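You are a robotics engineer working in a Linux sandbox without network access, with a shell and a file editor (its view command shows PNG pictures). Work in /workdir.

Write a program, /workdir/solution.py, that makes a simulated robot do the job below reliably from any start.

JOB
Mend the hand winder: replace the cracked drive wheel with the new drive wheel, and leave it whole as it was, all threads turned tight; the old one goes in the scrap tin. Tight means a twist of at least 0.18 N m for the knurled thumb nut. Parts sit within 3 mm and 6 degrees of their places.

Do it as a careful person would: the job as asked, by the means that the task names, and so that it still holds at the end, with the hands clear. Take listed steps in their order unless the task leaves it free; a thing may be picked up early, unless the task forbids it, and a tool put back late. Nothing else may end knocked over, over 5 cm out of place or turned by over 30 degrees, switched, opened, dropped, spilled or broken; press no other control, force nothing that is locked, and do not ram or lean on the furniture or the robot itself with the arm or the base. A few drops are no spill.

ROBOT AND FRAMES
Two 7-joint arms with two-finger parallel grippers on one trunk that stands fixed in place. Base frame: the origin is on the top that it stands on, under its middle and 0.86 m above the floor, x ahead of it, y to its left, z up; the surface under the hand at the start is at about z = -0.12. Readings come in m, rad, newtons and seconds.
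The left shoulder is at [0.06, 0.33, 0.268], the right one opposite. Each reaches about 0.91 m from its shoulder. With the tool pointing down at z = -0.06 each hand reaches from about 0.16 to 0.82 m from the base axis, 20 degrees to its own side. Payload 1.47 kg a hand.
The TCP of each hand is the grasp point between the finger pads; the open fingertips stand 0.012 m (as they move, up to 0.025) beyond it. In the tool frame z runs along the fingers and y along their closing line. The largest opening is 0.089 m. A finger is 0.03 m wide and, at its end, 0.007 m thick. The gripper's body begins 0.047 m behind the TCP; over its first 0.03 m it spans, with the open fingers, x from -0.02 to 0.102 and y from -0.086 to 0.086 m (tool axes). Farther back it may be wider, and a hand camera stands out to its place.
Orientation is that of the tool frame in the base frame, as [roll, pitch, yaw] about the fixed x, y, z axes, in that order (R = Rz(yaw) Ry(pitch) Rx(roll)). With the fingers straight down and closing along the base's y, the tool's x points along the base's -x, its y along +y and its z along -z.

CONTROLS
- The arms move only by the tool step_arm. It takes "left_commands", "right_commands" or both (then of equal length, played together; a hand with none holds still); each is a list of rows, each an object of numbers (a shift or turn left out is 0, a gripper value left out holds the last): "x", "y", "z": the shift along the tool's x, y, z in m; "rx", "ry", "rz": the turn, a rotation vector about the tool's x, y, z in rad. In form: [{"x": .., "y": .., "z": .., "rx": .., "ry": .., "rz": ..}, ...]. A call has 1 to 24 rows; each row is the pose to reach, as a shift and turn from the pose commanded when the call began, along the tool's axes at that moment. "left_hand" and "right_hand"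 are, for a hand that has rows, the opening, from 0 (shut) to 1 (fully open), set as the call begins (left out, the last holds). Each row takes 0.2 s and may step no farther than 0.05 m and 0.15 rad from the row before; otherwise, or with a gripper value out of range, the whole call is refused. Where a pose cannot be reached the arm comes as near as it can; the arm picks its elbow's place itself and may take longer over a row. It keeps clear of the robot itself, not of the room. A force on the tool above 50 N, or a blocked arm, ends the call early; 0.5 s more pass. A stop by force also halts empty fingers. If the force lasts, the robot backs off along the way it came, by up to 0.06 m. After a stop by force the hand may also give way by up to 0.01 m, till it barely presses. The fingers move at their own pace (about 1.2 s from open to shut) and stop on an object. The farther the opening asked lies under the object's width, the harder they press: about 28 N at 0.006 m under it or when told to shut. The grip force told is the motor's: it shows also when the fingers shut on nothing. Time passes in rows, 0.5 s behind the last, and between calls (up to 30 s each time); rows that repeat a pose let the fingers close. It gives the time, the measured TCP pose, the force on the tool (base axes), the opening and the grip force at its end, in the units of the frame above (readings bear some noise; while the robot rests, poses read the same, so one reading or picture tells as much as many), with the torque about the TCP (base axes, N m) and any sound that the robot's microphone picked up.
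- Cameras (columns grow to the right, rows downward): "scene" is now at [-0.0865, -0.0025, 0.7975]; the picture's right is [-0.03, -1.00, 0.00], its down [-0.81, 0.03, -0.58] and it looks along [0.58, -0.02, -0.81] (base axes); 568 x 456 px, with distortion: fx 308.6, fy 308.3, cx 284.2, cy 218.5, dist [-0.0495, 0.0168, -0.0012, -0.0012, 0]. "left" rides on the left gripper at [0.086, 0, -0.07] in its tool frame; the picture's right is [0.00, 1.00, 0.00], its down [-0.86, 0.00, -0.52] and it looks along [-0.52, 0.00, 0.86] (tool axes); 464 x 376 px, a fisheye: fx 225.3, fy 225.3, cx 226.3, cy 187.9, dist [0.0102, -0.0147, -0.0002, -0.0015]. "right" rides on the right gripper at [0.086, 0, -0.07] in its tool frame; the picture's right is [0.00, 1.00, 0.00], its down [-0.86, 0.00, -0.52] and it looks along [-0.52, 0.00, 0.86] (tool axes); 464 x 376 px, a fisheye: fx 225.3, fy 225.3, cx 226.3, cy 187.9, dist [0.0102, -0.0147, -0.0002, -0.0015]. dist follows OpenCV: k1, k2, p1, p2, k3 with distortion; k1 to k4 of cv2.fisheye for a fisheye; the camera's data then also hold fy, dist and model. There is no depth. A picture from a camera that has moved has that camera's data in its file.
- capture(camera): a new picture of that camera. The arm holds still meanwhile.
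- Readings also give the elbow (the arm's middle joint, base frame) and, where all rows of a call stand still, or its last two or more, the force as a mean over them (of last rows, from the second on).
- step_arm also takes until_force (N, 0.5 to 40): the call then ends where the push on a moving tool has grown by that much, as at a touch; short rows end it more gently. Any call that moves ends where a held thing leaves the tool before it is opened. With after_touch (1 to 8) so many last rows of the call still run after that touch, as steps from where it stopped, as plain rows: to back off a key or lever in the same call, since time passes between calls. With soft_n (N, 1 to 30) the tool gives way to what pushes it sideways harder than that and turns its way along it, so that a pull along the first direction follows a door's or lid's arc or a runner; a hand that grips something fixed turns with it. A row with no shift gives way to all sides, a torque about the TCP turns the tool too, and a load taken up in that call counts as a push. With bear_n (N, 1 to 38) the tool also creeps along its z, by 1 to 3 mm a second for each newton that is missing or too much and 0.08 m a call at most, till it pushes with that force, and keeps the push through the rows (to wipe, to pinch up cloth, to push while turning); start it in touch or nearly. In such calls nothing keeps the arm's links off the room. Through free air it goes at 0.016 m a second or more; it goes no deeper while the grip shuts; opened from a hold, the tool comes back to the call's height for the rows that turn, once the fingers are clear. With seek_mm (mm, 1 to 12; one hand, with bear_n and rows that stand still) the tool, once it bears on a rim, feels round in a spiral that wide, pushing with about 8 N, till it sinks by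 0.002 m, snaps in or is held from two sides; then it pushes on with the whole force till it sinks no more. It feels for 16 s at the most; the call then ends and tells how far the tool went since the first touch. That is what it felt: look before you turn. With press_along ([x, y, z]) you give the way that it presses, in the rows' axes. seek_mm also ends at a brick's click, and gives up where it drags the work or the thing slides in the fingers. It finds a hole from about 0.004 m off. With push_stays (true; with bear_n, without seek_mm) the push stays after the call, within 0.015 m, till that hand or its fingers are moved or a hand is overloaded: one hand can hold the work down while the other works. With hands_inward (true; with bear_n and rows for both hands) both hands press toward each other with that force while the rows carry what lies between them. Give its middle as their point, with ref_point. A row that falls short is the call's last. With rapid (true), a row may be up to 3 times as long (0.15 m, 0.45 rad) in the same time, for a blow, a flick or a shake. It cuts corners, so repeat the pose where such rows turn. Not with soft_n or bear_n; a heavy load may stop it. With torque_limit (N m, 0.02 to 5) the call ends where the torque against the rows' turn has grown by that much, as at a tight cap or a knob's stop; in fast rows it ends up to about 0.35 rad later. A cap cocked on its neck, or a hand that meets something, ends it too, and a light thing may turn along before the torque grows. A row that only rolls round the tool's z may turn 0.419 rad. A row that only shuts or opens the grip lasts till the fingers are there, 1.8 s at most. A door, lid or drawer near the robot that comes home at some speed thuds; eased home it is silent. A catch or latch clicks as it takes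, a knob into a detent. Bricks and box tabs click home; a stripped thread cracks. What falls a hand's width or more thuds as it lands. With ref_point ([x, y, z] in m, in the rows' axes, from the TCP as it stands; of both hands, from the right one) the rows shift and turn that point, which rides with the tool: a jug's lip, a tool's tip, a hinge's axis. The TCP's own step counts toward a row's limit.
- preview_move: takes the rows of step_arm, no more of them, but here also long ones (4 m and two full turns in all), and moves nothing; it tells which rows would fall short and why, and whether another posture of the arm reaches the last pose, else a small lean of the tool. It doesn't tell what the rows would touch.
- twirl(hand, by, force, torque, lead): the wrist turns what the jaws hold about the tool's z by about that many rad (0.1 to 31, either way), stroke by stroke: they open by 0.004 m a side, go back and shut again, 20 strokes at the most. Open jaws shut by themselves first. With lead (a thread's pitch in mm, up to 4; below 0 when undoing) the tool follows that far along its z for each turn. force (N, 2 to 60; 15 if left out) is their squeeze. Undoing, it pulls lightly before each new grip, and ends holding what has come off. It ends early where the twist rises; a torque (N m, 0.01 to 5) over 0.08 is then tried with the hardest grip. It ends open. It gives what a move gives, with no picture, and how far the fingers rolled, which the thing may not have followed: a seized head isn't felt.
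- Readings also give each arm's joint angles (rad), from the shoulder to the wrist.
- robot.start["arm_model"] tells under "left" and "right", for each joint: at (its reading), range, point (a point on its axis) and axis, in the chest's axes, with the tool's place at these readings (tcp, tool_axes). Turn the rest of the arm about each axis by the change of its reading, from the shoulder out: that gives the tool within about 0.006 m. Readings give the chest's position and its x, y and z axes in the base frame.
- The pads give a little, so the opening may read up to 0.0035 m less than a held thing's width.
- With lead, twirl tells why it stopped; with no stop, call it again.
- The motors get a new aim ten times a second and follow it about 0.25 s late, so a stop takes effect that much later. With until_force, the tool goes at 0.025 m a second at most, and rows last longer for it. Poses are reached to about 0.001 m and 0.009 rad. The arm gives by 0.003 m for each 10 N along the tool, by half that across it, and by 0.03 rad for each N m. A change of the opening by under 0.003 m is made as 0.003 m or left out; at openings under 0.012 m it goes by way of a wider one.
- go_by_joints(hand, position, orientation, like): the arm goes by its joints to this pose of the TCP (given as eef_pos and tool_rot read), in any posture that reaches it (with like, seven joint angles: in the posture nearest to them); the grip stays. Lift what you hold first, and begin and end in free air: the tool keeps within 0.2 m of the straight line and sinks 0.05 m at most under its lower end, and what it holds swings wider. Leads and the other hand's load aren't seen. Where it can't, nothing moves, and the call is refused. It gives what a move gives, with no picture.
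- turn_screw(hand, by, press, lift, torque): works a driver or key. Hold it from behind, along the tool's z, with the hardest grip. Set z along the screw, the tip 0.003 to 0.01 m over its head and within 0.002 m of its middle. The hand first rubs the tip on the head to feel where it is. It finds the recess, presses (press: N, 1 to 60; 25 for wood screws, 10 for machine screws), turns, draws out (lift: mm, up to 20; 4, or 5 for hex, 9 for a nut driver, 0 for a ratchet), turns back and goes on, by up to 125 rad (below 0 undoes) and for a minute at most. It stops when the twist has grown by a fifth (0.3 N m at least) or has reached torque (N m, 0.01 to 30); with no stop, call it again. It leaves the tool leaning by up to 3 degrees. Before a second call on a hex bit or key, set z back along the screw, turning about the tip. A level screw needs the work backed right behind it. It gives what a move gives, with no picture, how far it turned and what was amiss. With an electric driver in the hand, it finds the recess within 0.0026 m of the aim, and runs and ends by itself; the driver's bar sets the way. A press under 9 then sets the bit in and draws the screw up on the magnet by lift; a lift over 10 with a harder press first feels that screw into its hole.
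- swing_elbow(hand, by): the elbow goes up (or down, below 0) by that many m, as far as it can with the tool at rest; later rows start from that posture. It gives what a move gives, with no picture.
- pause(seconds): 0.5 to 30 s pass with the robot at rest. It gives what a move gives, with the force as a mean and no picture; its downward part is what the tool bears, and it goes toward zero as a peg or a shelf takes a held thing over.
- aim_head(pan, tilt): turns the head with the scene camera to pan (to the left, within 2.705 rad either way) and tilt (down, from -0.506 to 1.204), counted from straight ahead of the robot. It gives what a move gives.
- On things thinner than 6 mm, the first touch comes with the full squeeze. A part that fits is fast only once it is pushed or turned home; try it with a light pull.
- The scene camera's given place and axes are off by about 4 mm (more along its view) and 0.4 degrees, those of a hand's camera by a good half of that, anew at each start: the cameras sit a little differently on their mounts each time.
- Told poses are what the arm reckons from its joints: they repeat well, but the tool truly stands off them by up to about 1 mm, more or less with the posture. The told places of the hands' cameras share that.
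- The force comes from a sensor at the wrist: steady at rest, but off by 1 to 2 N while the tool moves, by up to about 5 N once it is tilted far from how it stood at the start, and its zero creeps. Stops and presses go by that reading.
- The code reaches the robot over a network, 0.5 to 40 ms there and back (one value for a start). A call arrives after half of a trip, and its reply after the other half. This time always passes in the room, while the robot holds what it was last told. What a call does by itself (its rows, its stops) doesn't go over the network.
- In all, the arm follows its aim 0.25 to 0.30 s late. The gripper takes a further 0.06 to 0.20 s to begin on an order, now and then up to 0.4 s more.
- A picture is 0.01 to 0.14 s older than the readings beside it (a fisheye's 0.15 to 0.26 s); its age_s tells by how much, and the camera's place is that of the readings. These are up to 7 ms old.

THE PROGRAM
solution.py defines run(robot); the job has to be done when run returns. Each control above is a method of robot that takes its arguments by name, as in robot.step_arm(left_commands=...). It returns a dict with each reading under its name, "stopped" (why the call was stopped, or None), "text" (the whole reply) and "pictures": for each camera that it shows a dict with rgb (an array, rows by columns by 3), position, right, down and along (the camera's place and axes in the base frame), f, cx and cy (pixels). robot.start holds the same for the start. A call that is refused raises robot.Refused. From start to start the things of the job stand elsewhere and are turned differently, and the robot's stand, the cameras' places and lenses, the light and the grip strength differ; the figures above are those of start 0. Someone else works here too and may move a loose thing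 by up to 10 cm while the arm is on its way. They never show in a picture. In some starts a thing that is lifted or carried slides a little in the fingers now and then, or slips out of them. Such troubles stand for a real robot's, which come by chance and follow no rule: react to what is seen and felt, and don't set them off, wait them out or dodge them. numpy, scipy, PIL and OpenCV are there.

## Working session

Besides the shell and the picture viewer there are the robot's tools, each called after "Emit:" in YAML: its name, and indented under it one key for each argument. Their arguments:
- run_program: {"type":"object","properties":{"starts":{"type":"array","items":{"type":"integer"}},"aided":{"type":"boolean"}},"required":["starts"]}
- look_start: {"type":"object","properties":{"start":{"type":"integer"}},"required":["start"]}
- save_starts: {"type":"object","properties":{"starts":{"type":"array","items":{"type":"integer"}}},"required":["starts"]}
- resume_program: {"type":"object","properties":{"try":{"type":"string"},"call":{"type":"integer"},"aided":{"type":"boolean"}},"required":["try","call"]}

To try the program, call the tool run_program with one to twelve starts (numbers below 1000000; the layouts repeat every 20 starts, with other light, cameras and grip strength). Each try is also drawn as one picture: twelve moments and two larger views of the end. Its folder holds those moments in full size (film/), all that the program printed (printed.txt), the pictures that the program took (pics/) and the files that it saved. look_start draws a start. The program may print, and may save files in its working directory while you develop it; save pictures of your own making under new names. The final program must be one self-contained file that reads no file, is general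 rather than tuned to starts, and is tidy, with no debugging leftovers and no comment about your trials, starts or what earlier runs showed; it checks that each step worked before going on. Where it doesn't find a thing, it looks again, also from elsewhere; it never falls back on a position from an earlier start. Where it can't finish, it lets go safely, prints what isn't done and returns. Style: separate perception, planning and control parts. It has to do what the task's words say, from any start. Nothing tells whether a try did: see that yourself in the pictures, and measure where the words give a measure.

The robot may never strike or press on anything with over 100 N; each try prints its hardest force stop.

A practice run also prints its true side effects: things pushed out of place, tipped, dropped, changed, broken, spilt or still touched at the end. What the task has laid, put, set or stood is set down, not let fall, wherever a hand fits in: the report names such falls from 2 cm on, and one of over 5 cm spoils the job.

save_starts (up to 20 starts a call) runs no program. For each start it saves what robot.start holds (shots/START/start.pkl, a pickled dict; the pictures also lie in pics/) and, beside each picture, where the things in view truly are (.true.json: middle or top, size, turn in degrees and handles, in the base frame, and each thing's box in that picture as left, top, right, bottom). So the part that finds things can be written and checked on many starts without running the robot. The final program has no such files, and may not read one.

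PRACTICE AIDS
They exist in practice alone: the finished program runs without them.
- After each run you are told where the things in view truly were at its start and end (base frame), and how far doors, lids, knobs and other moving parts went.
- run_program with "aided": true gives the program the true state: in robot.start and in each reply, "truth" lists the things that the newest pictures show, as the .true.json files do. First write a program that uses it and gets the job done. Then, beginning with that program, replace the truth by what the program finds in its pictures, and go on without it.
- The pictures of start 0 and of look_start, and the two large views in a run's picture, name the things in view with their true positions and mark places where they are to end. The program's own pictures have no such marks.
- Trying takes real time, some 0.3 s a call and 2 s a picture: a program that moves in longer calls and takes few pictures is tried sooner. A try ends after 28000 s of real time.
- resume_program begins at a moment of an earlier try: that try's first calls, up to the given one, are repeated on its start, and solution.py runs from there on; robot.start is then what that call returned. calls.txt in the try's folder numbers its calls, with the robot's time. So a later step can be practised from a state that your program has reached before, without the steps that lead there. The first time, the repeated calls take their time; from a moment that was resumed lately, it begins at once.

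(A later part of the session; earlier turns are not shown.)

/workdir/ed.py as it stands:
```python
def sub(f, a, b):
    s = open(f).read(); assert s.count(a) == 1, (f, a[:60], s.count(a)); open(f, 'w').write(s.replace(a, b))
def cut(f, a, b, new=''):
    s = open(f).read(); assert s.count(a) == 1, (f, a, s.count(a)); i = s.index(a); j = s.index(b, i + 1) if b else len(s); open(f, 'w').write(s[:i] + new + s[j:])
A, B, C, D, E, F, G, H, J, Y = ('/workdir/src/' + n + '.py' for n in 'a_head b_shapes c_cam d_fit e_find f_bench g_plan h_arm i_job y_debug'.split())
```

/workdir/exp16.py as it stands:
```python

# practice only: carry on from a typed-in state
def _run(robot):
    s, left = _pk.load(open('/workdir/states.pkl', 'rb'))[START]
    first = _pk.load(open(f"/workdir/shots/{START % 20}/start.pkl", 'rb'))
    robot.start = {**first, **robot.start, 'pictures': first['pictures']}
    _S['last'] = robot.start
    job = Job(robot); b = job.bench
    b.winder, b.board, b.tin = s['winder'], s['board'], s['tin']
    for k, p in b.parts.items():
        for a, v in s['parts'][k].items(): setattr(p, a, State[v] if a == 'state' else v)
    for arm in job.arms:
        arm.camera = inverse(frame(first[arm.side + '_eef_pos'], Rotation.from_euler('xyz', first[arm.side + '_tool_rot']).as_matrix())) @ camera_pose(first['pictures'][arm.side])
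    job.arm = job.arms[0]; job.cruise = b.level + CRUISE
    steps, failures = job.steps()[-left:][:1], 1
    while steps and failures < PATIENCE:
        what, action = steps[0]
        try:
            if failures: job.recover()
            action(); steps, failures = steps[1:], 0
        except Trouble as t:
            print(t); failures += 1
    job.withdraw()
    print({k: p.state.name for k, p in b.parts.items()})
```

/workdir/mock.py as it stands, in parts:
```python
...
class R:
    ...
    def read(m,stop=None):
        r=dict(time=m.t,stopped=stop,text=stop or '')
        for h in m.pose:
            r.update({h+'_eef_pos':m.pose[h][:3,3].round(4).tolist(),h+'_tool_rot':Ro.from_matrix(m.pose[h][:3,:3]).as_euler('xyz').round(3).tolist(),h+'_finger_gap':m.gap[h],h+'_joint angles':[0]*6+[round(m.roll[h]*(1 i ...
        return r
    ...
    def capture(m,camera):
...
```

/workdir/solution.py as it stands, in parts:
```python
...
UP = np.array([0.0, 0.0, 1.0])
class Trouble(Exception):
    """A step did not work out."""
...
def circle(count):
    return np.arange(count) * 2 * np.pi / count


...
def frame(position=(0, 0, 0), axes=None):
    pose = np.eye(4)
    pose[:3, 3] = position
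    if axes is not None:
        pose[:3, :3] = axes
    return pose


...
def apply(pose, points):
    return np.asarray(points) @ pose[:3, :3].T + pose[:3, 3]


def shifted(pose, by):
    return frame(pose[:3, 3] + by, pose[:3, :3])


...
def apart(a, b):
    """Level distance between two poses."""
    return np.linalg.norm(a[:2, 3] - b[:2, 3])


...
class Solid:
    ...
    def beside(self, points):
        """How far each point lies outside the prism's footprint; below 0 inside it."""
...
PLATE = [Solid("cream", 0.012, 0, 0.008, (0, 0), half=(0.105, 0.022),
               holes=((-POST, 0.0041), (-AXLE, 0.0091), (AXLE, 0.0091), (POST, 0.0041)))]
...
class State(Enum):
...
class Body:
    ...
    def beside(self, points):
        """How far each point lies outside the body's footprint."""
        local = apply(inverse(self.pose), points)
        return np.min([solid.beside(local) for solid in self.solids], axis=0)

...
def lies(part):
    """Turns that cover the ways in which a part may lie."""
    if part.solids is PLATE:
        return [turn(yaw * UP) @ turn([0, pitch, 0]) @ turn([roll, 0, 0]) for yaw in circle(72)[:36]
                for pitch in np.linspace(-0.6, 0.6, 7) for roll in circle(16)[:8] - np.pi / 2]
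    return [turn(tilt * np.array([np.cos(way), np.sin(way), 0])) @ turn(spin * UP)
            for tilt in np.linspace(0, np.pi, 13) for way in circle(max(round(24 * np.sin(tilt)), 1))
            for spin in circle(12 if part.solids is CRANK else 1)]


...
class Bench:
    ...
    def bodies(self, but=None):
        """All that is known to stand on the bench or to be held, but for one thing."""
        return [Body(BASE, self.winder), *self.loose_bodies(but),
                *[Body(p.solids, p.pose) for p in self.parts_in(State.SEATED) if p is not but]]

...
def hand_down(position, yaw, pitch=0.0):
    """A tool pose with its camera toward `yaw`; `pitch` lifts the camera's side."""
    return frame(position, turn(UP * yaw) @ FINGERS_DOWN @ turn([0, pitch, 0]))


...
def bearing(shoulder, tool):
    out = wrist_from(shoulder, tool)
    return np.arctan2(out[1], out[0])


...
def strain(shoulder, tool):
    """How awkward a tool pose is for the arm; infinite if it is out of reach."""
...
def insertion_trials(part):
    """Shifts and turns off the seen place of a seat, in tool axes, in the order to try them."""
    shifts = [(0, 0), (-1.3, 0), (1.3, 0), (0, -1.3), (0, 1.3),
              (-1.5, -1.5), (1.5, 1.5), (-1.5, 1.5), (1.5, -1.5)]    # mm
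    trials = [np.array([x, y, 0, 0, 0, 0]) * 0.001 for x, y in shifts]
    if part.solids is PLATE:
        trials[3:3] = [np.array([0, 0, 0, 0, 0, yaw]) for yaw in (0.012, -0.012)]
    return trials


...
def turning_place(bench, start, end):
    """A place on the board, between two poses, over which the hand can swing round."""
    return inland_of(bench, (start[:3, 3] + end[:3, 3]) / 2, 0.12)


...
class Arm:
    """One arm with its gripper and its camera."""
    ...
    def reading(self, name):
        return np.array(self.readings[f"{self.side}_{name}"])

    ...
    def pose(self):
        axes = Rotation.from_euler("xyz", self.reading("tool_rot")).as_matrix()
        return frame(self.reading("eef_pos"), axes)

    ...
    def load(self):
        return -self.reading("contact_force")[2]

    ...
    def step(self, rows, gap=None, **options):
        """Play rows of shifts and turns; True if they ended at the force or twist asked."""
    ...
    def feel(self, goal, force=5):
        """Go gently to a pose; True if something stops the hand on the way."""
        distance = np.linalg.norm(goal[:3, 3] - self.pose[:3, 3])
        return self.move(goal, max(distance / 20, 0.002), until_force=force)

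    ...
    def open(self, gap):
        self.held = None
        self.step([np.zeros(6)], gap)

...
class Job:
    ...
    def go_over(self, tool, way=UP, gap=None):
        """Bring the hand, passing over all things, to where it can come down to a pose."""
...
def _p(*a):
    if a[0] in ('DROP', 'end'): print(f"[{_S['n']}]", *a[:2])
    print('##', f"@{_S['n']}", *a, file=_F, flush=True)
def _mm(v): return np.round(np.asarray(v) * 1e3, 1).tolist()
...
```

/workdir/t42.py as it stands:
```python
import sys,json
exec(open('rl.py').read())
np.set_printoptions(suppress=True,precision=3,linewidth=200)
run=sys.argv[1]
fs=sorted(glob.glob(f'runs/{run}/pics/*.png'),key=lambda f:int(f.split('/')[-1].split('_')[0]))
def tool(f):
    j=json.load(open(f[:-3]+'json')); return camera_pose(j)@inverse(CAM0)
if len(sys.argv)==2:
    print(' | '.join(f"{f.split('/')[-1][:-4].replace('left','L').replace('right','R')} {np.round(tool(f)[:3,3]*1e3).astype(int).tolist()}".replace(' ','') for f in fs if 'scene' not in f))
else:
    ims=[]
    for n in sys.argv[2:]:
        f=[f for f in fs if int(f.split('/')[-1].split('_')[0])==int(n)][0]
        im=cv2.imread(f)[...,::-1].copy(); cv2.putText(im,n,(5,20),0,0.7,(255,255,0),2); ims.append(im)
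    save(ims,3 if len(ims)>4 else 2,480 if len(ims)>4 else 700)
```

Emit:
resume_program:
  try: "042_start150"
  call: 536
  aided: true

```text
start 150: the program ran to its end; ended at 1365 s after 192 calls; force stops 0; side effects: none; picture: runs/044_start150/film.png
truly, at the start (base frame, m): large flywheel middle [0.332, 0.129, 0.05], turned -90.0 degrees; drive wheel middle [0.239, 0.047, 0.034], turned 31.0 degrees; bridge plate middle [0.332, 0.1, 0.052], turned -90.0 degrees; winding core middle [0.332, 0.071, 0.089], turned -90.0 degrees; knurled thumb nut middle [0.332, 0.19, 0.064], turned -90.0 degrees; knurled thumb nut middle [0.332, 0.01, 0.064], turned -90.0 degrees; hand crank middle [0.332, 0.129, 0.077], turned -90.0 degrees; scrap tin top [0.407, -0.15, 0.012], turned -90.0 degrees; scrap tin middle [0.407, -0.15, 0.022], turned -90.0 degrees; winder base middle [0.332, 0.1, 0.037], turned -90.0 degrees; hand winder leaflet middle [0.592, 0.1, 0.133], turned -90.0 degrees; mending board middle [0.322, 0.1, 0.004], turned -90.0 degrees; blue napkin middle [0.414, 0.525, 0.02], its own corners [[0.337, 0.591, 0.004], [0.329, 0.444, 0.006], [0.492, 0.441, 0.004], [0.496, 0.609, 0.022]], 41% lying open; napkin tray middle [0.327, 0.525, 0.02], turned -90.0 degrees; red napkin middle [0.237, 0.522, 0.022], its own corners [[0.157, 0.609, 0.004], [0.177, 0.441, 0.021], [0.323, 0.445, 0.006], [0.317, 0.602, 0.004]], 40% lying open
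truly, at the end (base frame, m): large flywheel middle [0.331, 0.13, 0.05], turned -90.0 degrees; drive wheel middle [0.332, 0.072, 0.052], turned -14.0 degrees; bridge plate middle [0.332, 0.1, 0.052], turned -90.0 degrees; winding core middle [0.262, -0.081, 0.039], turned -90.0 degrees; knurled thumb nut middle [0.331, 0.191, 0.064], turned 177.0 degrees; knurled thumb nut middle [0.332, 0.011, 0.064], turned 32.0 degrees; hand crank middle [0.222, -0.16, 0.027], turned -90.0 degrees; cracked drive wheel middle [0.408, -0.15, 0.038], turned 0.0 degrees; scrap tin top [0.407, -0.15, 0.012], turned -90.0 degrees; blue napkin middle [0.414, 0.525, 0.02], its own corners [[0.337, 0.591, 0.004], [0.329, 0.444, 0.006], [0.492, 0.441, 0.004], [0.496, 0.609, 0.022]], 41% lying open; napkin tray middle [0.327, 0.525, 0.02], turned -90.0 degrees; red napkin middle [0.237, 0.522, 0.022], its own corners [[0.157, 0.609, 0.004], [0.177, 0.441, 0.021], [0.323, 0.445, 0.006], [0.317, 0.602, 0.004]], 40% lying open
{'core': 'LOOSE', 'crank': 'LOOSE', 'nut_a': 'SEATED', 'nut_b': 'SEATED', 'plate': 'SEATED', 'old': 'SCRAPPED', 'new': 'SEATED'}
[192] end
```

```bash
cd /workdir; grep '##' runs/044_start150/steps.txt | grep -v 'fit_winder\|see_tin\|spot tin' | head -20 | cut -c1-200; (cat src/[a-y]_*.py exp16.py; echo "START=142") > solution.py
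```

```text
## @0 recover 
## hunt thumb nut by the core 0.45 [100.0, 91.6, 11.3] err [-1.0, 0.6, -1.6] yaw -7.3/180.0 tilt 89/88
## hunt thumb nut by the core 0.41 [100.5, 91.9, 11.2] err [-0.5, 0.9, -1.7] yaw -7.1/180.0 tilt 89/88
## hunt thumb nut by the core 0.45 [98.8, 75.7, 5.3] err [-0.5, -2.2, -1.6] yaw 0.5/180.0 tilt 40/88
## hunt thumb nut by the core 0.38 [95.8, 94.5, 8.3] err [-4.0, 3.6, -3.3] yaw -1.0/180.0 tilt 80/88
## @93 FOUND thumb nut by the core FALLEN [-8.6, 231.2, 3.3] err [-1.0, 0.6, -1.6] yaw -7.3/180.0 tilt 89/88
## @93 rescue thumb nut by the core
## put_aside 
## hunt thumb nut by the core 0.74 [421.9, 265.9, 7.9] err [-0.2, -0.1, -0.1] yaw 1.5/-106.0 tilt 0/0
## @130 FOUND thumb nut by the core LOOSE [164.3, -91.7, -0.1] err [-0.2, -0.1, -0.1] yaw 1.5/-106.0 tilt 0/0
## put_on thumb nut by the core
## take_off thumb nut by the core
## see_part (True, 'thumb nut by the core', [422.4, 266.5, 8.0], 'err [0.4, 0.5, 0.0] yaw 1.5/-106.0 tilt 0/0') cpu 0.2
## see_held ('thumb nut by the core', ([0.1, 0.1, -0.0], [0.0, -0.0, -0.0]), 'err [-0.3, 0.4, 0.0] yaw 1.5/-106.0 tilt 0/1') cpu 0.0
## see_held ('thumb nut by the core', ([0.1, 0.0, -0.1], [-0.2, -0.3, -0.2]), 'err [-0.3, 0.3, 0.1] yaw 1.5/-106.0 tilt 0/1') cpu 0.0
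## see_held ('thumb nut by the core', ([0.0, -0.1, 0.1], [-0.6, -0.6, -0.4]), 'err [0.6, -0.4, -0.2] yaw 165.5/58.0 tilt 0/1') cpu 0.1
## see_slide (True, 'thumb nut by the core', 'err [0.6, -0.5, -0.2] yaw 165.4/58.0 tilt 0/1') cpu 0.1
## see_winder (True, '[332.2, 101.5, 8.0] 90.08 err [0.2, 0.5] -90.0') cpu 0.4
## insert thumb nut by the core
## see_winder (True, '[331.8, 101.0, 8.0] 90.11 err [0.8, 0.0] -90.0') cpu 0.3
```

Emit:
resume_program:
  try: "042_start142"
  call: 273
  aided: true

```text
start 142: the program ran to its end; ended at 581 s after 62 calls; force stops 0; side effects: none; picture: runs/045_start142/film.png
truly, at the start (base frame, m): large flywheel middle [0.382, 0.129, 0.05], turned -90.0 degrees; drive wheel middle [0.33, -0.121, 0.034], turned -56.0 degrees; bridge plate middle [0.382, 0.1, 0.052], turned -90.0 degrees; winding core middle [0.382, 0.072, 0.089], turned -90.0 degrees; knurled thumb nut middle [0.382, 0.19, 0.064], turned -90.0 degrees; knurled thumb nut middle [0.382, 0.01, 0.064], turned -90.0 degrees; hand crank middle [0.382, 0.129, 0.077], turned -90.0 degrees; scrap tin top [0.457, -0.15, 0.012], turned -90.0 degrees; scrap tin middle [0.457, -0.15, 0.022], turned -90.0 degrees; winder base middle [0.382, 0.1, 0.037], turned -90.0 degrees; mending board middle [0.372, 0.1, 0.004], turned -90.0 degrees; hand winder leaflet middle [0.642, 0.1, 0.133], turned -90.0 degrees; blue napkin middle [0.464, 0.525, 0.02], its own corners [[0.387, 0.591, 0.004], [0.379, 0.444, 0.006], [0.542, 0.441, 0.004], [0.545, 0.609, 0.022]], 41% lying open; red napkin middle [0.287, 0.522, 0.022], its own corners [[0.207, 0.609, 0.004], [0.227, 0.441, 0.021], [0.373, 0.445, 0.006], [0.367, 0.602, 0.004]], 40% lying open; napkin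 tray middle [0.377, 0.525, 0.02], turned -90.0 degrees
truly, at the end (base frame, m): large flywheel middle [0.382, 0.129, 0.05], turned -90.0 degrees; drive wheel middle [0.382, 0.072, 0.052], turned -57.0 degrees; bridge plate middle [0.383, 0.1, 0.052], turned 90.0 degrees; winding core middle [0.272, -0.042, 0.039], turned 0.0 degrees; knurled thumb nut middle [0.372, -0.062, 0.016], turned 115.0 degrees; knurled thumb nut middle [0.473, -0.041, 0.016], turned 96.0 degrees; hand crank middle [0.251, 0.098, 0.027], turned 0.0 degrees; cracked drive wheel middle [0.458, -0.15, 0.038], turned 0.0 degrees; scrap tin top [0.457, -0.15, 0.012], turned -90.0 degrees; red napkin middle [0.287, 0.522, 0.022], its own corners [[0.207, 0.609, 0.004], [0.227, 0.441, 0.021], [0.373, 0.445, 0.006], [0.367, 0.602, 0.004]], 40% lying open; napkin tray middle [0.377, 0.525, 0.02], turned -90.0 degrees; blue napkin middle [0.464, 0.525, 0.02], its own corners [[0.387, 0.591, 0.004], [0.379, 0.444, 0.006], [0.542, 0.441, 0.004], [0.545, 0.609, 0.022]], 41% lying open
{'core': 'LOOSE', 'crank': 'LOOSE', 'nut_a': 'LOOSE', 'nut_b': 'LOOSE', 'plate': 'SEATED', 'old': 'SCRAPPED', 'new': 'SEATED'}
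[62] end
```

```bash
cd /workdir; python t42.py 042_start145 | tr '|' '\n' | sed -n '38,70p' | tr '\n' '|'; echo; python t42.py 042_start150 | tr '|' '\n' | grep -A3 -B6 ' 474_L' | tr '\n' '|'; python t42.py 042_start150 466 474 482 489 525 532
```

```text
 318_L[345,303,32] | 326_L[288,99,115] | 335_L[332,101,115] | 340_L[426,-37,115] | 347_L[424,-38,36] | 355_L[332,150,119] | 363_L[333,190,101] | 371_L[333,189,101] | 378_L[333,192,101] | 385_L[331,190,101] | 392_L[334,190,102] | 400_L[331,188,101] | 407_L[335,192,102] | 414_L[335,188,101] | 421_L[332,192,102] | 430_L[331,192,159] | 433_L[331,191,158] | 436_L[331,191,158] | 439_L[331,192,159] | 455_L[364,283,158] | 458_L[364,283,158] | 461_L[364,283,159] | 464_L[364,284,159] | 470_L[365,283,115] | 477_L[364,283,36] | 484_L[333,152,118] | 522_L[333,191,116] | 527_L[363,383,115] | 534_L[364,382,36] | 542_L[324,-28,119] | 580_L[332,10,115] | 586_L[204,63,116] | 592_L[205,63,33] |
 432_L[323,302,115] | 438_L[324,303,32] | 445_L[286,101,116] | 454_L[332,101,114] | 460_L[423,-40,115] | 466_L[423,-42,36] | 474_L[333,150,118] | 482_L[333,190,101] | 489_L[333,189,101] | 497_L[333,191,102] |
```

View /workdir/v/a.png

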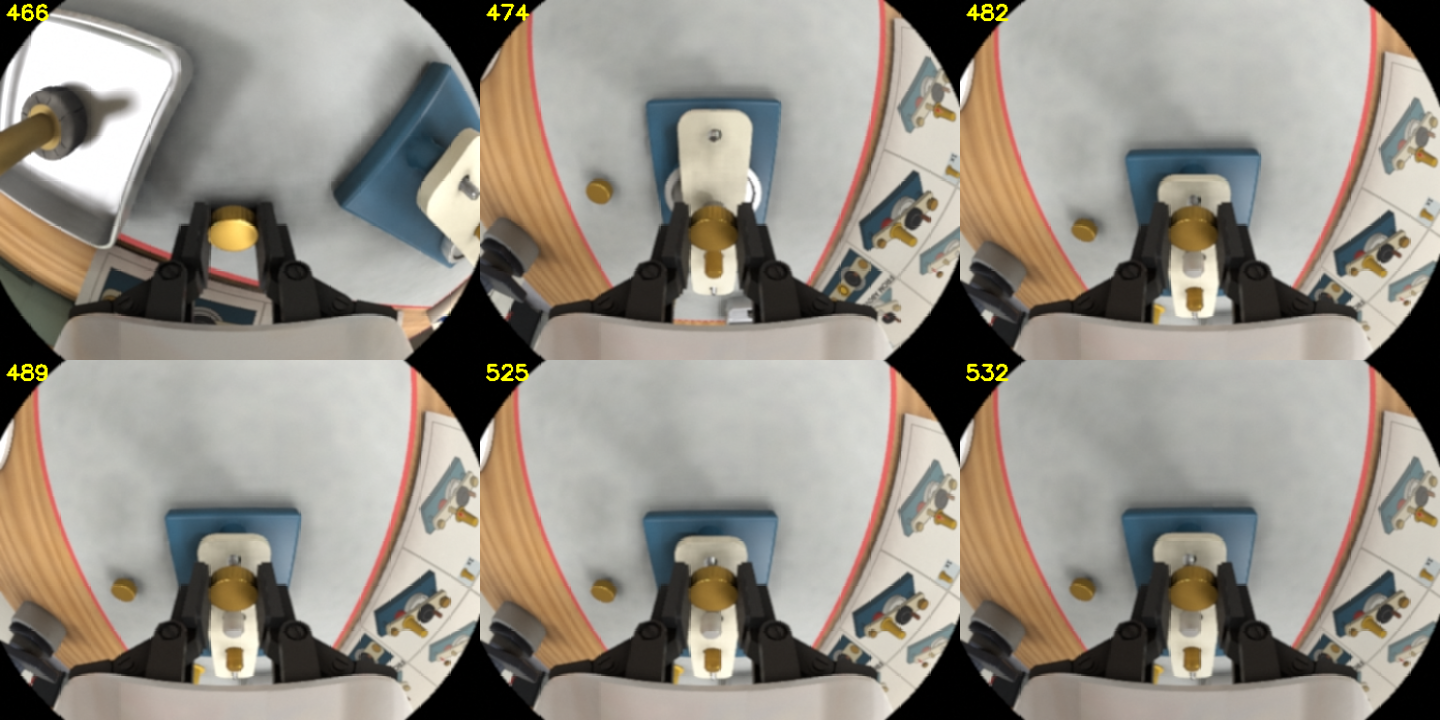

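```bash
cd /workdir; python - <<'EOF'
import glob
for run,pic in (('042_start145',363),):
    caps=[l for l in open(f'/workdir/runs/{run}/calls.txt') if 'capture' in l]
    ns=sorted({int(f.split('/')[-1].split('_')[0]) for f in glob.glob(f'/workdir/runs/{run}/pics/*.png')})[1:]
    i=ns.index(pic); print(caps[i-2:i+3])
L=open('/workdir/runs/042_start145/calls.txt').read().split('\n')
n=int(caps[i].split()[0]); print(L[n-10:n+16])
EOF
cat > exp17.py <<'EOF'

def run(robot):
    r = robot.start
    def show(r):
        for t in r.get('truth', []):
            if t['name'] in ('knurled thumb nut', 'bridge plate', 'winder base') and 'size' in t: print(t['name'], t['centre'], t['tilt'], t['yaw'])
        print(r['left_eef_pos'], r['left_tool_rot'], r['left_finger_gap'], r['left_contact_force'], r['left_joint angles'])
    show(r)
    first = _pk.load(open("/workdir/shots/5/start.pkl", 'rb'))
    robot.start = {**first, **robot.start, 'pictures': first['pictures']}
    arm = Arm(robot, dict(robot.start), 'left'); top = arm.pose
    for dx, dy in ((0, 0), (-1, 0), (0, 1), (-1, 1), (-2, 0), (1, 1)):
        t = shifted(top, np.array([dx, dy, 0]) * 1e-3)
        for over in (0, -0.0035, -0.0065):
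            a = arm.feel(shifted(t, over * UP)); print('  ', a, _mm(arm.pose[:3, 3]), arm.reading('contact_force'))
        a = arm.feel(shifted(t, -0.022 * UP), 3); print((dx, dy), a, _mm(arm.pose[:3, 3]), arm.reading('contact_force'), arm.reading('wrist_torque'))
        c = robot.capture(camera='left'); print([(t['centre'], t['tilt']) for t in c['truth'] if t['name'] == 'knurled thumb nut' and 'size' in t and t['centre'][2] > 0.04])
        arm.feel(t, 15)
EOF
cat src/[a-y]_*.py exp17.py > solution.py
```

```text
['303 518.1 s capture\n', '311 531.2 s capture\n', '319 540.6 s capture\n', '326 546.9 s capture\n', '333 553.2 s capture\n']
['310 531.2 s step_arm', '311 531.2 s capture', '312 532.8 s step_arm', '313 535.2 s step_arm', '314 536.1 s step_arm', '315 537.1 s step_arm', '316 538.3 s step_arm', '317 539.8 s step_arm', '318 540.6 s step_arm', '319 540.6 s capture', '320 541.4 s step_arm', '321 542.6 s step_arm', '322 543.5 s step_arm', '323 544.6 s step_arm', '324 546.1 s step_arm', '325 546.9 s step_arm', '326 546.9 s capture', '327 547.9 s step_arm', '328 548.9 s step_arm', '329 549.8 s step_arm', '330 550.9 s step_arm', '331 552.4 s step_arm', '332 553.2 s step_arm', '333 553.2 s capture', '334 554.2 s step_arm', '335 555.4 s step_arm']
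```

Emit:
resume_program:
  try: "042_start145"
  call: 319
  aided: true

```text
start 145: the program ran to its end; ended at 574 s after 36 calls; force stops 0; side effects: wd nut l is still touched; picture: runs/046_start145/film.png
truly, at the start (base frame, m): large flywheel middle [0.332, 0.129, 0.05], turned -90.0 degrees; drive wheel middle [0.264, -0.049, 0.034], turned -179.0 degrees; bridge plate middle [0.332, 0.1, 0.052], turned -90.0 degrees; winding core middle [0.332, 0.071, 0.089], turned -90.0 degrees; knurled thumb nut middle [0.332, 0.19, 0.064], turned -90.0 degrees; knurled thumb nut middle [0.332, 0.01, 0.064], turned -90.0 degrees; hand crank middle [0.332, 0.129, 0.077], turned -90.0 degrees; scrap tin top [0.407, -0.15, 0.012], turned -90.0 degrees; blue napkin middle [0.414, 0.525, 0.02], its own corners [[0.337, 0.591, 0.004], [0.329, 0.444, 0.006], [0.492, 0.441, 0.004], [0.496, 0.609, 0.022]], 41% lying open; scrap tin middle [0.407, -0.15, 0.022], turned -90.0 degrees; napkin tray middle [0.327, 0.525, 0.02], turned -90.0 degrees; winder base middle [0.332, 0.1, 0.037], turned -90.0 degrees; hand winder leaflet middle [0.592, 0.1, 0.133], turned -90.0 degrees; mending board middle [0.322, 0.1, 0.004], turned -90.0 degrees; red napkin middle [0.237, 0.522, 0.022], its own corners [[0.157, 0.609, 0.004], [0.177, 0.441, 0.021], [0.323, 0.445, 0.006], [0.317, 0.602, 0.004]], 40% lying open
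truly, at the end (base frame, m): large flywheel middle [0.332, 0.129, 0.05], turned -90.0 degrees; drive wheel middle [0.332, 0.072, 0.052], turned -179.0 degrees; bridge plate middle [0.332, 0.101, 0.052], turned -90.0 degrees; winding core middle [0.225, -0.137, 0.039], turned 0.0 degrees; knurled thumb nut middle [0.333, 0.191, 0.081], turned -135.0 degrees; knurled thumb nut middle [0.364, 0.382, 0.016], turned 128.0 degrees; hand crank middle [0.204, 0.064, 0.027], turned 0.0 degrees; cracked drive wheel middle [0.406, -0.152, 0.038], turned 0.0 degrees; scrap tin top [0.407, -0.15, 0.012], turned -90.0 degrees; winder base middle [0.332, 0.1, 0.037], turned -90.0 degrees; mending board middle [0.322, 0.1, 0.004], turned -90.0 degrees; hand winder leaflet middle [0.592, 0.1, 0.133], turned -90.0 degrees; napkin tray middle [0.327, 0.525, 0.02], turned -90.0 degrees; blue napkin middle [0.414, 0.525, 0.02], its own corners [[0.337, 0.591, 0.004], [0.329, 0.444, 0.006], [0.492, 0.441, 0.004], [0.496, 0.609, 0.022]], 41% lying open; red napkin middle [0.237, 0.522, 0.022], its own corners [[0.157, 0.609, 0.004], [0.177, 0.441, 0.021], [0.323, 0.445, 0.006], [0.317, 0.602, 0.004]], 40% lying open; scrap tin middle [0.407, -0.15, 0.022], turned -90.0 degrees
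bridge plate [0.333, 0.101, 0.052] 0 -90.0
knurled thumb nut [0.333, 0.19, 0.081] 1 -137.0
knurled thumb nut [0.364, 0.382, 0.016] 0 128.0
winder base [0.332, 0.1, 0.037] 0 -90.0
[0.333, 0.1902, 0.1009] [-3.14, 0.002, 1.564] 0.0255 [-0.3, 0.2, -1.1] [0.298, -0.344, 0.187, 2.786, 0.101, 0.695, 1.96]
   False [333.0, 190.2, 100.9] [-0.3  0.2 -1. ]
   False [332.8, 190.0, 97.4] [-0.4  0.3 -1. ]
   False [332.9, 190.1, 94.5] [-0.3  0.1 -1. ]
(0, 0) True [332.3, 190.2, 89.7] [-0.6  0.4 -0.3] [-0.03 -0.02 -0.01]
[([0.332, 0.19, 0.07], 0)]
   False [332.2, 189.8, 100.3] [-0.3  0.3 -1.1]
   False [332.1, 190.8, 97.4] [-0.4  0.3 -1.1]
   False [332.0, 190.4, 94.3] [-0.3  0.1 -1. ]
(-1, 0) True [331.9, 190.5, 89.6] [-0.5  0.4 -0.4] [-0.04 -0.04 -0.01]
[([0.332, 0.19, 0.07], 0)]
   False [332.5, 191.1, 100.8] [-0.3  0.  -1.1]
   False [333.2, 191.1, 98.0] [-0.4  0.2 -1. ]
   False [333.2, 191.3, 94.2] [-0.5  0.2 -1.2]
(0, 1) True [333.4, 191.0, 92.6] [-0.2  0.2 -0.2] [-0.03 -0.07  0.  ]
[([0.333, 0.191, 0.073], 0)]
   False [332.1, 190.9, 100.9] [-0.4  0.2 -1.1]
   False [332.3, 190.7, 97.7] [-0.4  0.3 -1. ]
   False [332.1, 191.8, 93.8] [-0.3  0.3 -0.9]
(-1, 1) True [332.0, 191.5, 92.3] [-0.7 -0.5 -0.6] [-0.03 -0.05 -0.01]
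[([0.332, 0.191, 0.073], 0)]
   False [330.8, 189.5, 100.8] [-0.2  0.4 -1. ]
   False [330.8, 191.0, 97.8] [-0.2  0.3 -1.1]
   False [330.9, 190.1, 94.0] [-0.2  0.2 -0.9]
(-2, 0) True [331.4, 190.1, 91.6] [-0.3  0.8 -1.1] [-0.02 -0.05 -0.01]
[([0.331, 0.19, 0.072], 0)]
   False [334.5, 191.5, 101.1] [-0.3  0.3 -1.1]
   False [333.9, 191.2, 96.5] [-0.4  0.4 -0.9]
   False [334.1, 191.2, 95.2] [-0.4  0.5 -0.8]
(1, 1) True [334.3, 191.2, 92.7] [-0.4  0.5  0. ] [-0.04 -0.03 -0.01]
[([0.334, 0.191, 0.073], 0)]
```

```bash
cd /workdir; cat > e11.py <<'EOF'
from ed import *
cut(G, "    shifts = [(0, 0), (-1.3, 0)", "    if part.solids is PLATE:\n        trials", """    rings = [(0, [0]), (0.0011, np.pi + circle(6)), (0.0019, np.pi / 6 + circle(6))]
    trials = [radius * np.array([np.cos(a), np.sin(a), 0, 0, 0, 0]) for radius, ways in rings for a in ways]
""")
sub(G, "    trials = [radius * np.array([np.cos(a), np.sin(a), 0, 0, 0, 0]) for radius, ways in rings for a in ways]", "    trials = [size * np.array([np.cos(a), np.sin(a), 0, 0, 0, 0]) for size, ring in rings for a in ring]")
EOF
PYTHONPATH=. python e11.py; cp -r src src_bak9; cat > exp18.py <<'EOF'

# practice only: let parts go about the board's edge, to exercise the recovery
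_D = {}
_park = Job.park
def _drop(j):
    arm, b = j.arm, j.bench; part = arm.held
    if 'rng' not in _D:
        _D['rng'] = rng = np.random.default_rng(int(abs(j.robot.start['right_eef_pos'][0]) * 1e4) + SEED); _D['todo'] = list(KEYS)
    rng = _D['rng']; key = [k for k, p in b.parts.items() if p is part][0]
    if key not in _D['todo']: return _park(j)
    _D['todo'].remove(key)
    sg = np.sign(b.winder[1, 3]); U = np.array([0, sg, 0.]); V = np.array([sg, 0, 0.])    # to the tray, to the leaflet
    for _ in range(500):
        side = rng.choice(['free', 'tin', 'leaflet', 'tray'], p=[.35, .2, .25, .2]); t = rng.uniform(-1, 1)
        extra = 0.02 if key == 'plate' else 0
        out, along, half, run_, off = {'free': (-V, U, .16, .3, rng.uniform(-.01, .08)), 'tin': (-U, V, .32, .15, rng.uniform(-.01, .08)),
            'leaflet': (V, U, .16, .3, rng.uniform(-.01, .025)), 'tray': (U, V, .32, .15, rng.uniform(-.03, -.012) - extra)}[side]
        place = b.board[:3, 3] + out * (half + off) + along * t * run_ + UP * rng.uniform(0.01, 0.04)
        pitch = 0 if key == 'plate' else rng.choice([0, -0.5])
        yaw = np.arctan2(-out[1], -out[0]) + (rng.choice([-1, 1]) * np.pi / 2 if key == 'plate' else 0)
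        if key == 'plate' and side in ('leaflet',): continue
        tool = hand_down(place, yaw, -pitch); tool = shifted(tool, place - (tool @ part.in_hand)[:3, 3] + UP * (0.012 if pitch else 0))
        pts = apply(tool @ part.in_hand, part.corners)
        if strain(arm.shoulder, tool) < 2.5 and min(x.beside(pts).min() for x in b.bodies(part)) > 0.015 and min(apart(tool, frame(a.shoulder)) for a in j.arms) > 0.2 and place[0] > 0.1: break
    else: return _park(j)
    j.go_over(tool); arm.feel(tool)
    _p('DROP', (key, str(side), round(off * 1e3), round(float(pitch), 1)))
    arm.held = None; arm.step([np.zeros(6)], part.width + 0.025); j.go_over(hand_down(turning_place(b, tool, tool), bearing(arm.shoulder, tool)))
    part.state = State.LOST
    raise Trouble('dropped')
Job.park = _drop
_steps = Job.steps
Job.steps = lambda s: _steps(s)[:6]
SEED, KEYS = 1, ['core', 'crank', 'nut_a', 'nut_b', 'plate']
EOF
cat src/[a-y]_*.py exp18.py > solution.py
```

```text
(no output)
```

Emit:
run_program:
  starts: [20,22,25,28]
  aided: true

```text
start 20: the program ran to its end; ended at 1142 s after 594 calls; force stops 0; side effects: cr basket was pushed out of place; picture: runs/047_start20/film.png
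truly, at the start (base frame, m): large flywheel middle [0.568, -0.129, -0.07], turned 90.0 degrees; drive wheel middle [0.687, 0.078, -0.086], turned -123.0 degrees; bridge plate middle [0.568, -0.1, -0.068], turned 90.0 degrees; winding core middle [0.568, -0.072, -0.031], turned 90.0 degrees; knurled thumb nut middle [0.568, -0.19, -0.056], turned 90.0 degrees; knurled thumb nut middle [0.568, -0.01, -0.056], turned 90.0 degrees; hand crank middle [0.568, -0.129, -0.043], turned 90.0 degrees; cracked drive wheel middle [0.568, -0.072, -0.068], turned 90.0 degrees; scrap tin top [0.493, 0.15, -0.108], turned 90.0 degrees; blue napkin middle [0.486, -0.525, -0.1], its own corners [[0.562, -0.591, -0.116], [0.571, -0.444, -0.114], [0.407, -0.441, -0.116], [0.404, -0.609, -0.098]], 41% lying open; napkin tray middle [0.573, -0.525, -0.1], turned 90.0 degrees; scrap tin middle [0.493, 0.15, -0.098], turned 90.0 degrees; red napkin middle [0.663, -0.522, -0.098], its own corners [[0.742, -0.609, -0.116], [0.723, -0.441, -0.099], [0.577, -0.445, -0.114], [0.582, -0.602, -0.116]], 40% lying open; hand winder leaflet middle [0.308, -0.1, 0.013], turned 90.0 degrees; winder base middle [0.568, -0.1, -0.083], turned 90.0 degrees; mending board middle [0.578, -0.1, -0.116], turned 90.0 degrees
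truly, at the end (base frame, m): large flywheel middle [0.568, -0.13, -0.07], turned 90.0 degrees; drive wheel middle [0.687, 0.078, -0.086], turned -123.0 degrees; bridge plate middle [0.568, -0.101, -0.068], turned 90.0 degrees; winding core middle [0.497, -0.282, -0.081], turned -100.0 degrees; knurled thumb nut middle [0.539, -0.359, -0.104], turned 18.0 degrees; knurled thumb nut middle [0.505, -0.379, -0.104], turned 163.0 degrees; hand crank middle [0.618, -0.299, -0.093], turned 77.0 degrees; cracked drive wheel middle [0.568, -0.072, -0.068], turned 90.0 degrees; scrap tin top [0.493, 0.15, -0.108], turned 90.0 degrees; blue napkin middle [0.527, -0.5, -0.097], its own corners [[0.627, -0.519, -0.112], [0.561, -0.385, -0.09], [0.414, -0.466, -0.11], [0.497, -0.614, -0.094]], 42% lying open; napkin tray middle [0.603, -0.456, -0.093], turned 120.0 degrees
[54] DROP ('core', 'leaflet', 19, -0.5)
Could not take off the winding core at this attempt: dropped
[128] DROP ('crank', 'leaflet', 19, -0.5)
Could not take off the hand crank at this attempt: dropped
[234] DROP ('nut_a', 'leaflet', -2, 0.0)
Could not take off the thumb nut by the crank at this attempt: dropped
[337] DROP ('nut_b', 'tray', -15, 0.0)
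Could not take off the thumb nut by the core at this attempt: dropped
Could not take off the thumb nut by the core at this attempt: the fingers met something on their way to the thumb nut by the core
Could not take off the thumb nut by the core at this attempt: the fingers met something on their way to the thumb nut by the core
Could not take off the thumb nut by the core at this attempt: the fingers met something on their way to the thumb nut by the core
Could not take off the thumb nut by the core at this attempt: the fingers met something on their way to the thumb nut by the core
Could not take off the thumb nut by the core at this attempt: the fingers met something on their way to the thumb nut by the core
Could not take off the thumb nut by the core at this attempt: the thumb nut by the core slipped out of the fingers
Could not take off the thumb nut by the core at this attempt: the fingers met something on their way to the thumb nut by the core
Not done: take off the thumb nut by the core; take off the bridge plate
[594] end

start 22: the program ran to its end; ended at 2006 s after 930 calls; force stops 0; side effects: none; picture: runs/047_start22/film.png
truly, at the start (base frame, m): large flywheel middle [0.382, 0.129, 0.05], turned -90.0 degrees; drive wheel middle [0.33, -0.121, 0.034], turned -56.0 degrees; bridge plate middle [0.382, 0.1, 0.052], turned -90.0 degrees; winding core middle [0.382, 0.071, 0.089], turned -90.0 degrees; knurled thumb nut middle [0.382, 0.19, 0.064], turned -90.0 degrees; knurled thumb nut middle [0.382, 0.01, 0.064], turned -90.0 degrees; hand crank middle [0.382, 0.129, 0.077], turned -90.0 degrees; scrap tin top [0.457, -0.15, 0.012], turned -90.0 degrees; scrap tin middle [0.457, -0.15, 0.022], turned -90.0 degrees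; winder base middle [0.382, 0.1, 0.037], turned -90.0 degrees; mending board middle [0.372, 0.1, 0.004], turned -90.0 degrees; blue napkin middle [0.464, 0.525, 0.02], its own corners [[0.387, 0.591, 0.004], [0.379, 0.444, 0.006], [0.542, 0.441, 0.004], [0.546, 0.609, 0.022]], 41% lying open; napkin tray middle [0.377, 0.525, 0.02], turned -90.0 degrees; red napkin middle [0.287, 0.522, 0.022], its own corners [[0.207, 0.609, 0.004], [0.227, 0.441, 0.021], [0.373, 0.445, 0.006], [0.367, 0.602, 0.004]], 40% lying open; hand winder leaflet middle [0.642, 0.1, 0.133], turned -90.0 degrees
truly, at the end (base frame, m): large flywheel middle [0.385, 0.13, 0.05], turned -90.0 degrees; drive wheel middle [0.292, -0.183, 0.034], turned -62.0 degrees; bridge plate middle [0.189, -0.059, 0.004], turned -87.0 degrees; winding core middle [0.376, 0.308, 0.039], turned -104.0 degrees; knurled thumb nut middle [0.275, 0.289, 0.016], turned 112.0 degrees; knurled thumb nut middle [0.255, 0.211, 0.016], turned -1.0 degrees; hand crank middle [0.466, 0.281, 0.027], turned 15.0 degrees; cracked drive wheel middle [0.385, 0.072, 0.052], turned -90.0 degrees; scrap tin top [0.461, -0.149, 0.012], turned -90.0 degrees; red napkin middle [0.287, 0.523, 0.022], its own corners [[0.207, 0.611, 0.004], [0.227, 0.442, 0.016], [0.373, 0.445, 0.007], [0.368, 0.602, 0.004]], 40% lying open; napkin tray middle [0.377, 0.526, 0.02], turned -90.0 degrees; blue napkin middle [0.464, 0.525, 0.02], its own corners [[0.387, 0.592, 0.004], [0.379, 0.442, 0.014], [0.543, 0.441, 0.004], [0.546, 0.61, 0.023]], 41% lying open
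[54] DROP ('core', 'tray', -12, -0.5)
Could not take off the winding core at this attempt: dropped
Could not take off the winding core at this attempt: the winding core slipped out of the fingers
[130] DROP ('crank', 'tray', -14, -0.5)
Could not take off the hand crank at this attempt: dropped
Could not take off the hand crank at this attempt: the fingers met something on their way to the hand crank
Could not take off the hand crank at this attempt: the fingers met something on their way to the hand crank
[280] DROP ('nut_a', 'tray', -23, -0.5)
Could not take off the thumb nut by the crank at this attempt: dropped
Could not take off the thumb nut by the core at this attempt: the thumb nut by the core slipped out of the fingers
[483] DROP ('plate', 'free', 24, 0.0)
Could not take off the bridge plate at this attempt: dropped
Could not take off the bridge plate at this attempt: the fingers did not close on the bridge plate
Could not take off the bridge plate at this attempt: stopped in row 1 (left hand): the held thing left the tool; the commanded pose is now the measured one
Could not take off the bridge plate at this attempt: the fingers did not close on the bridge plate
Could not take off the bridge plate at this attempt: the fingers did not close on the bridge plate
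Could not take off the bridge plate at this attempt: the fingers did not close on the bridge plate
Could not take off the bridge plate at this attempt: the fingers did not close on the bridge plate
Could not take off the bridge plate at this attempt: the fingers did not close on the bridge plate
Not done: take off the bridge plate
[930] end

start 25: the program ran to its end; ended at 1881 s after 905 calls; force stops 0; side effects: none; picture: runs/047_start25/film.png
truly, at the start (base frame, m): large flywheel middle [0.332, 0.129, 0.05], turned -90.0 degrees; drive wheel middle [0.264, -0.049, 0.034], turned -179.0 degrees; bridge plate middle [0.332, 0.1, 0.052], turned -90.0 degrees; winding core middle [0.332, 0.071, 0.089], turned -90.0 degrees; knurled thumb nut middle [0.332, 0.19, 0.064], turned -90.0 degrees; knurled thumb nut middle [0.332, 0.01, 0.064], turned -90.0 degrees; hand crank middle [0.332, 0.129, 0.077], turned -90.0 degrees; cracked drive wheel middle [0.332, 0.071, 0.052], turned -90.0 degrees; scrap tin top [0.407, -0.15, 0.012], turned -90.0 degrees; hand winder leaflet middle [0.592, 0.1, 0.133], turned -90.0 degrees; scrap tin middle [0.407, -0.15, 0.022], turned -90.0 degrees; winder base middle [0.332, 0.1, 0.037], turned -90.0 degrees; mending board middle [0.322, 0.1, 0.004], turned -90.0 degrees
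truly, at the end (base frame, m): large flywheel middle [0.332, 0.129, 0.05], turned -90.0 degrees; drive wheel middle [0.264, -0.049, 0.034], turned -179.0 degrees; bridge plate middle [0.342, 0.385, 0.012], turned 0.0 degrees; winding core middle [0.222, 0.091, 0.039], turned -73.0 degrees; knurled thumb nut middle [0.241, 0.281, 0.016], turned 177.0 degrees; knurled thumb nut middle [0.439, 0.193, 0.016], turned 9.0 degrees; hand crank middle [0.362, 0.3, 0.027], turned 89.0 degrees; cracked drive wheel middle [0.332, 0.072, 0.052], turned -90.0 degrees; scrap tin top [0.407, -0.15, 0.012], turned -90.0 degrees; blue napkin middle [0.414, 0.525, 0.02], its own corners [[0.338, 0.592, 0.004], [0.329, 0.445, 0.007], [0.492, 0.441, 0.004], [0.496, 0.61, 0.022]], 41% lying open; napkin tray middle [0.327, 0.525, 0.02], turned -90.0 degrees; red napkin middle [0.237, 0.522, 0.022], its own corners [[0.157, 0.61, 0.004], [0.178, 0.441, 0.022], [0.324, 0.443, 0.007], [0.318, 0.602, 0.004]], 40% lying open
[53] DROP ('core', 'free', 13, 0.0)
Could not take off the winding core at this attempt: dropped
Could not take off the winding core at this attempt: the fingers did not close on the winding core
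[202] DROP ('crank', 'leaflet', 8, 0.0)
Could not take off the hand crank at this attempt: dropped
[329] DROP ('nut_a', 'free', 5, -0.5)
Could not take off the thumb nut by the crank at this attempt: dropped
Could not take off the thumb nut by the crank at this attempt: the thumb nut by the crank slipped out of the fingers
[553] DROP ('nut_b', 'free', 26, -0.5)
Could not take off the thumb nut by the core at this attempt: dropped
Could not take off the thumb nut by the core at this attempt: the fingers did not close on the thumb nut by the core
Could not take off the thumb nut by the core at this attempt: the fingers did not close on the thumb nut by the core
[852] DROP ('plate', 'tray', -45, 0.0)
Could not take off the bridge plate at this attempt: dropped
The winder is mended.
[905] end

start 28: the program ran to its end; ended at 6297 s after 2503 calls; force stops 0; side effects: cr basket was pushed out of place; picture: runs/047_start28/film.png
truly, at the start (base frame, m): large flywheel middle [0.568, -0.129, -0.07], turned 90.0 degrees; drive wheel middle [0.634, 0.046, -0.086], turned 175.0 degrees; bridge plate middle [0.568, -0.1, -0.068], turned 90.0 degrees; winding core middle [0.568, -0.072, -0.031], turned 90.0 degrees; knurled thumb nut middle [0.568, -0.19, -0.056], turned 90.0 degrees; knurled thumb nut middle [0.568, -0.01, -0.056], turned 90.0 degrees; hand crank middle [0.568, -0.129, -0.043], turned 90.0 degrees; cracked drive wheel middle [0.568, -0.072, -0.068], turned 90.0 degrees; scrap tin top [0.493, 0.15, -0.108], turned 90.0 degrees; hand winder leaflet middle [0.3, -0.085, 0.013], turned 90.0 degrees; scrap tin middle [0.493, 0.15, -0.098], turned 90.0 degrees; winder base middle [0.568, -0.1, -0.083], turned 90.0 degrees; mending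 board middle [0.578, -0.1, -0.116], turned 90.0 degrees; blue napkin middle [0.486, -0.525, -0.1], its own corners [[0.562, -0.591, -0.116], [0.571, -0.444, -0.114], [0.407, -0.441, -0.116], [0.404, -0.609, -0.098]], 41% lying open
truly, at the end (base frame, m): large flywheel middle [0.568, -0.13, -0.07], turned 87.0 degrees; drive wheel middle [0.634, 0.046, -0.086], turned 175.0 degrees; bridge plate middle [0.769, -0.204, -0.116], turned -92.0 degrees; winding core middle [0.529, -0.286, -0.048], turned -91.0 degrees; knurled thumb nut middle [0.655, -0.369, -0.104], turned 177.0 degrees; knurled thumb nut middle [0.675, -0.142, -0.104], turned -42.0 degrees; hand crank middle [0.655, -0.278, -0.093], turned 103.0 degrees; cracked drive wheel middle [0.568, -0.072, -0.068], turned 91.0 degrees; scrap tin top [0.493, 0.15, -0.108], turned 90.0 degrees; blue napkin middle [0.467, -0.277, -0.081], its own corners [[0.527, -0.193, -0.079], [0.389, -0.194, -0.098], [0.398, -0.356, -0.112], [0.554, -0.356, -0.055]], 40% lying open
[53] DROP ('core', 'leaflet', 16, 0.0)
Could not take off the winding core at this attempt: dropped
[128] DROP ('crank', 'leaflet', 1, 0.0)
Could not take off the hand crank at this attempt: dropped
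[231] DROP ('nut_a', 'leaflet', 0, 0.0)
Could not take off the thumb nut by the crank at this attempt: dropped
Could not take off the thumb nut by the crank at this attempt: the hand met something beside the board
Could not take off the thumb nut by the crank at this attempt: the fingers met something on their way to the thumb nut by the crank
Could not take off the thumb nut by the crank at this attempt: stopped in row 13 (right hand): the arm was blocked (hand on something outside); the commanded pose is now the measured one
[470] DROP ('nut_b', 'leaflet', 16, -0.5)
Could not take off the thumb nut by the core at this attempt: dropped
Could not take off the thumb nut by the core at this attempt: the thumb nut by the core slipped out of the fingers
Could not take off the thumb nut by the core at this attempt: the fingers met something on their way to the thumb nut by the core
Could not take off the thumb nut by the core at this attempt: the fingers met something on their way to the thumb nut by the core
Could not take off the thumb nut by the core at this attempt: the fingers met something on their way to the thumb nut by the core
[789] DROP ('plate', 'free', 2, 0.0)
Could not take off the bridge plate at this attempt: dropped
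Could not take off the bridge plate at this attempt: the fallen parts cannot be stood up
Could not take off the bridge plate at this attempt: the fingers did not close on the bridge plate
Could not take off the bridge plate at this attempt: the bridge plate slipped out of the fingers
Could not take off the bridge plate at this attempt: stopped in row 4 (right hand): the held thing left the tool; the commanded pose is now the measured one
Could not take off the bridge plate at this attempt: the fingers met something on their way to the winding core
Could not take off the bridge plate at this attempt: the winding core is not in sight
Could not take off the bridge plate at this attempt: the winding core is not in sight
Not done: take off the bridge plate
[2503] end
```

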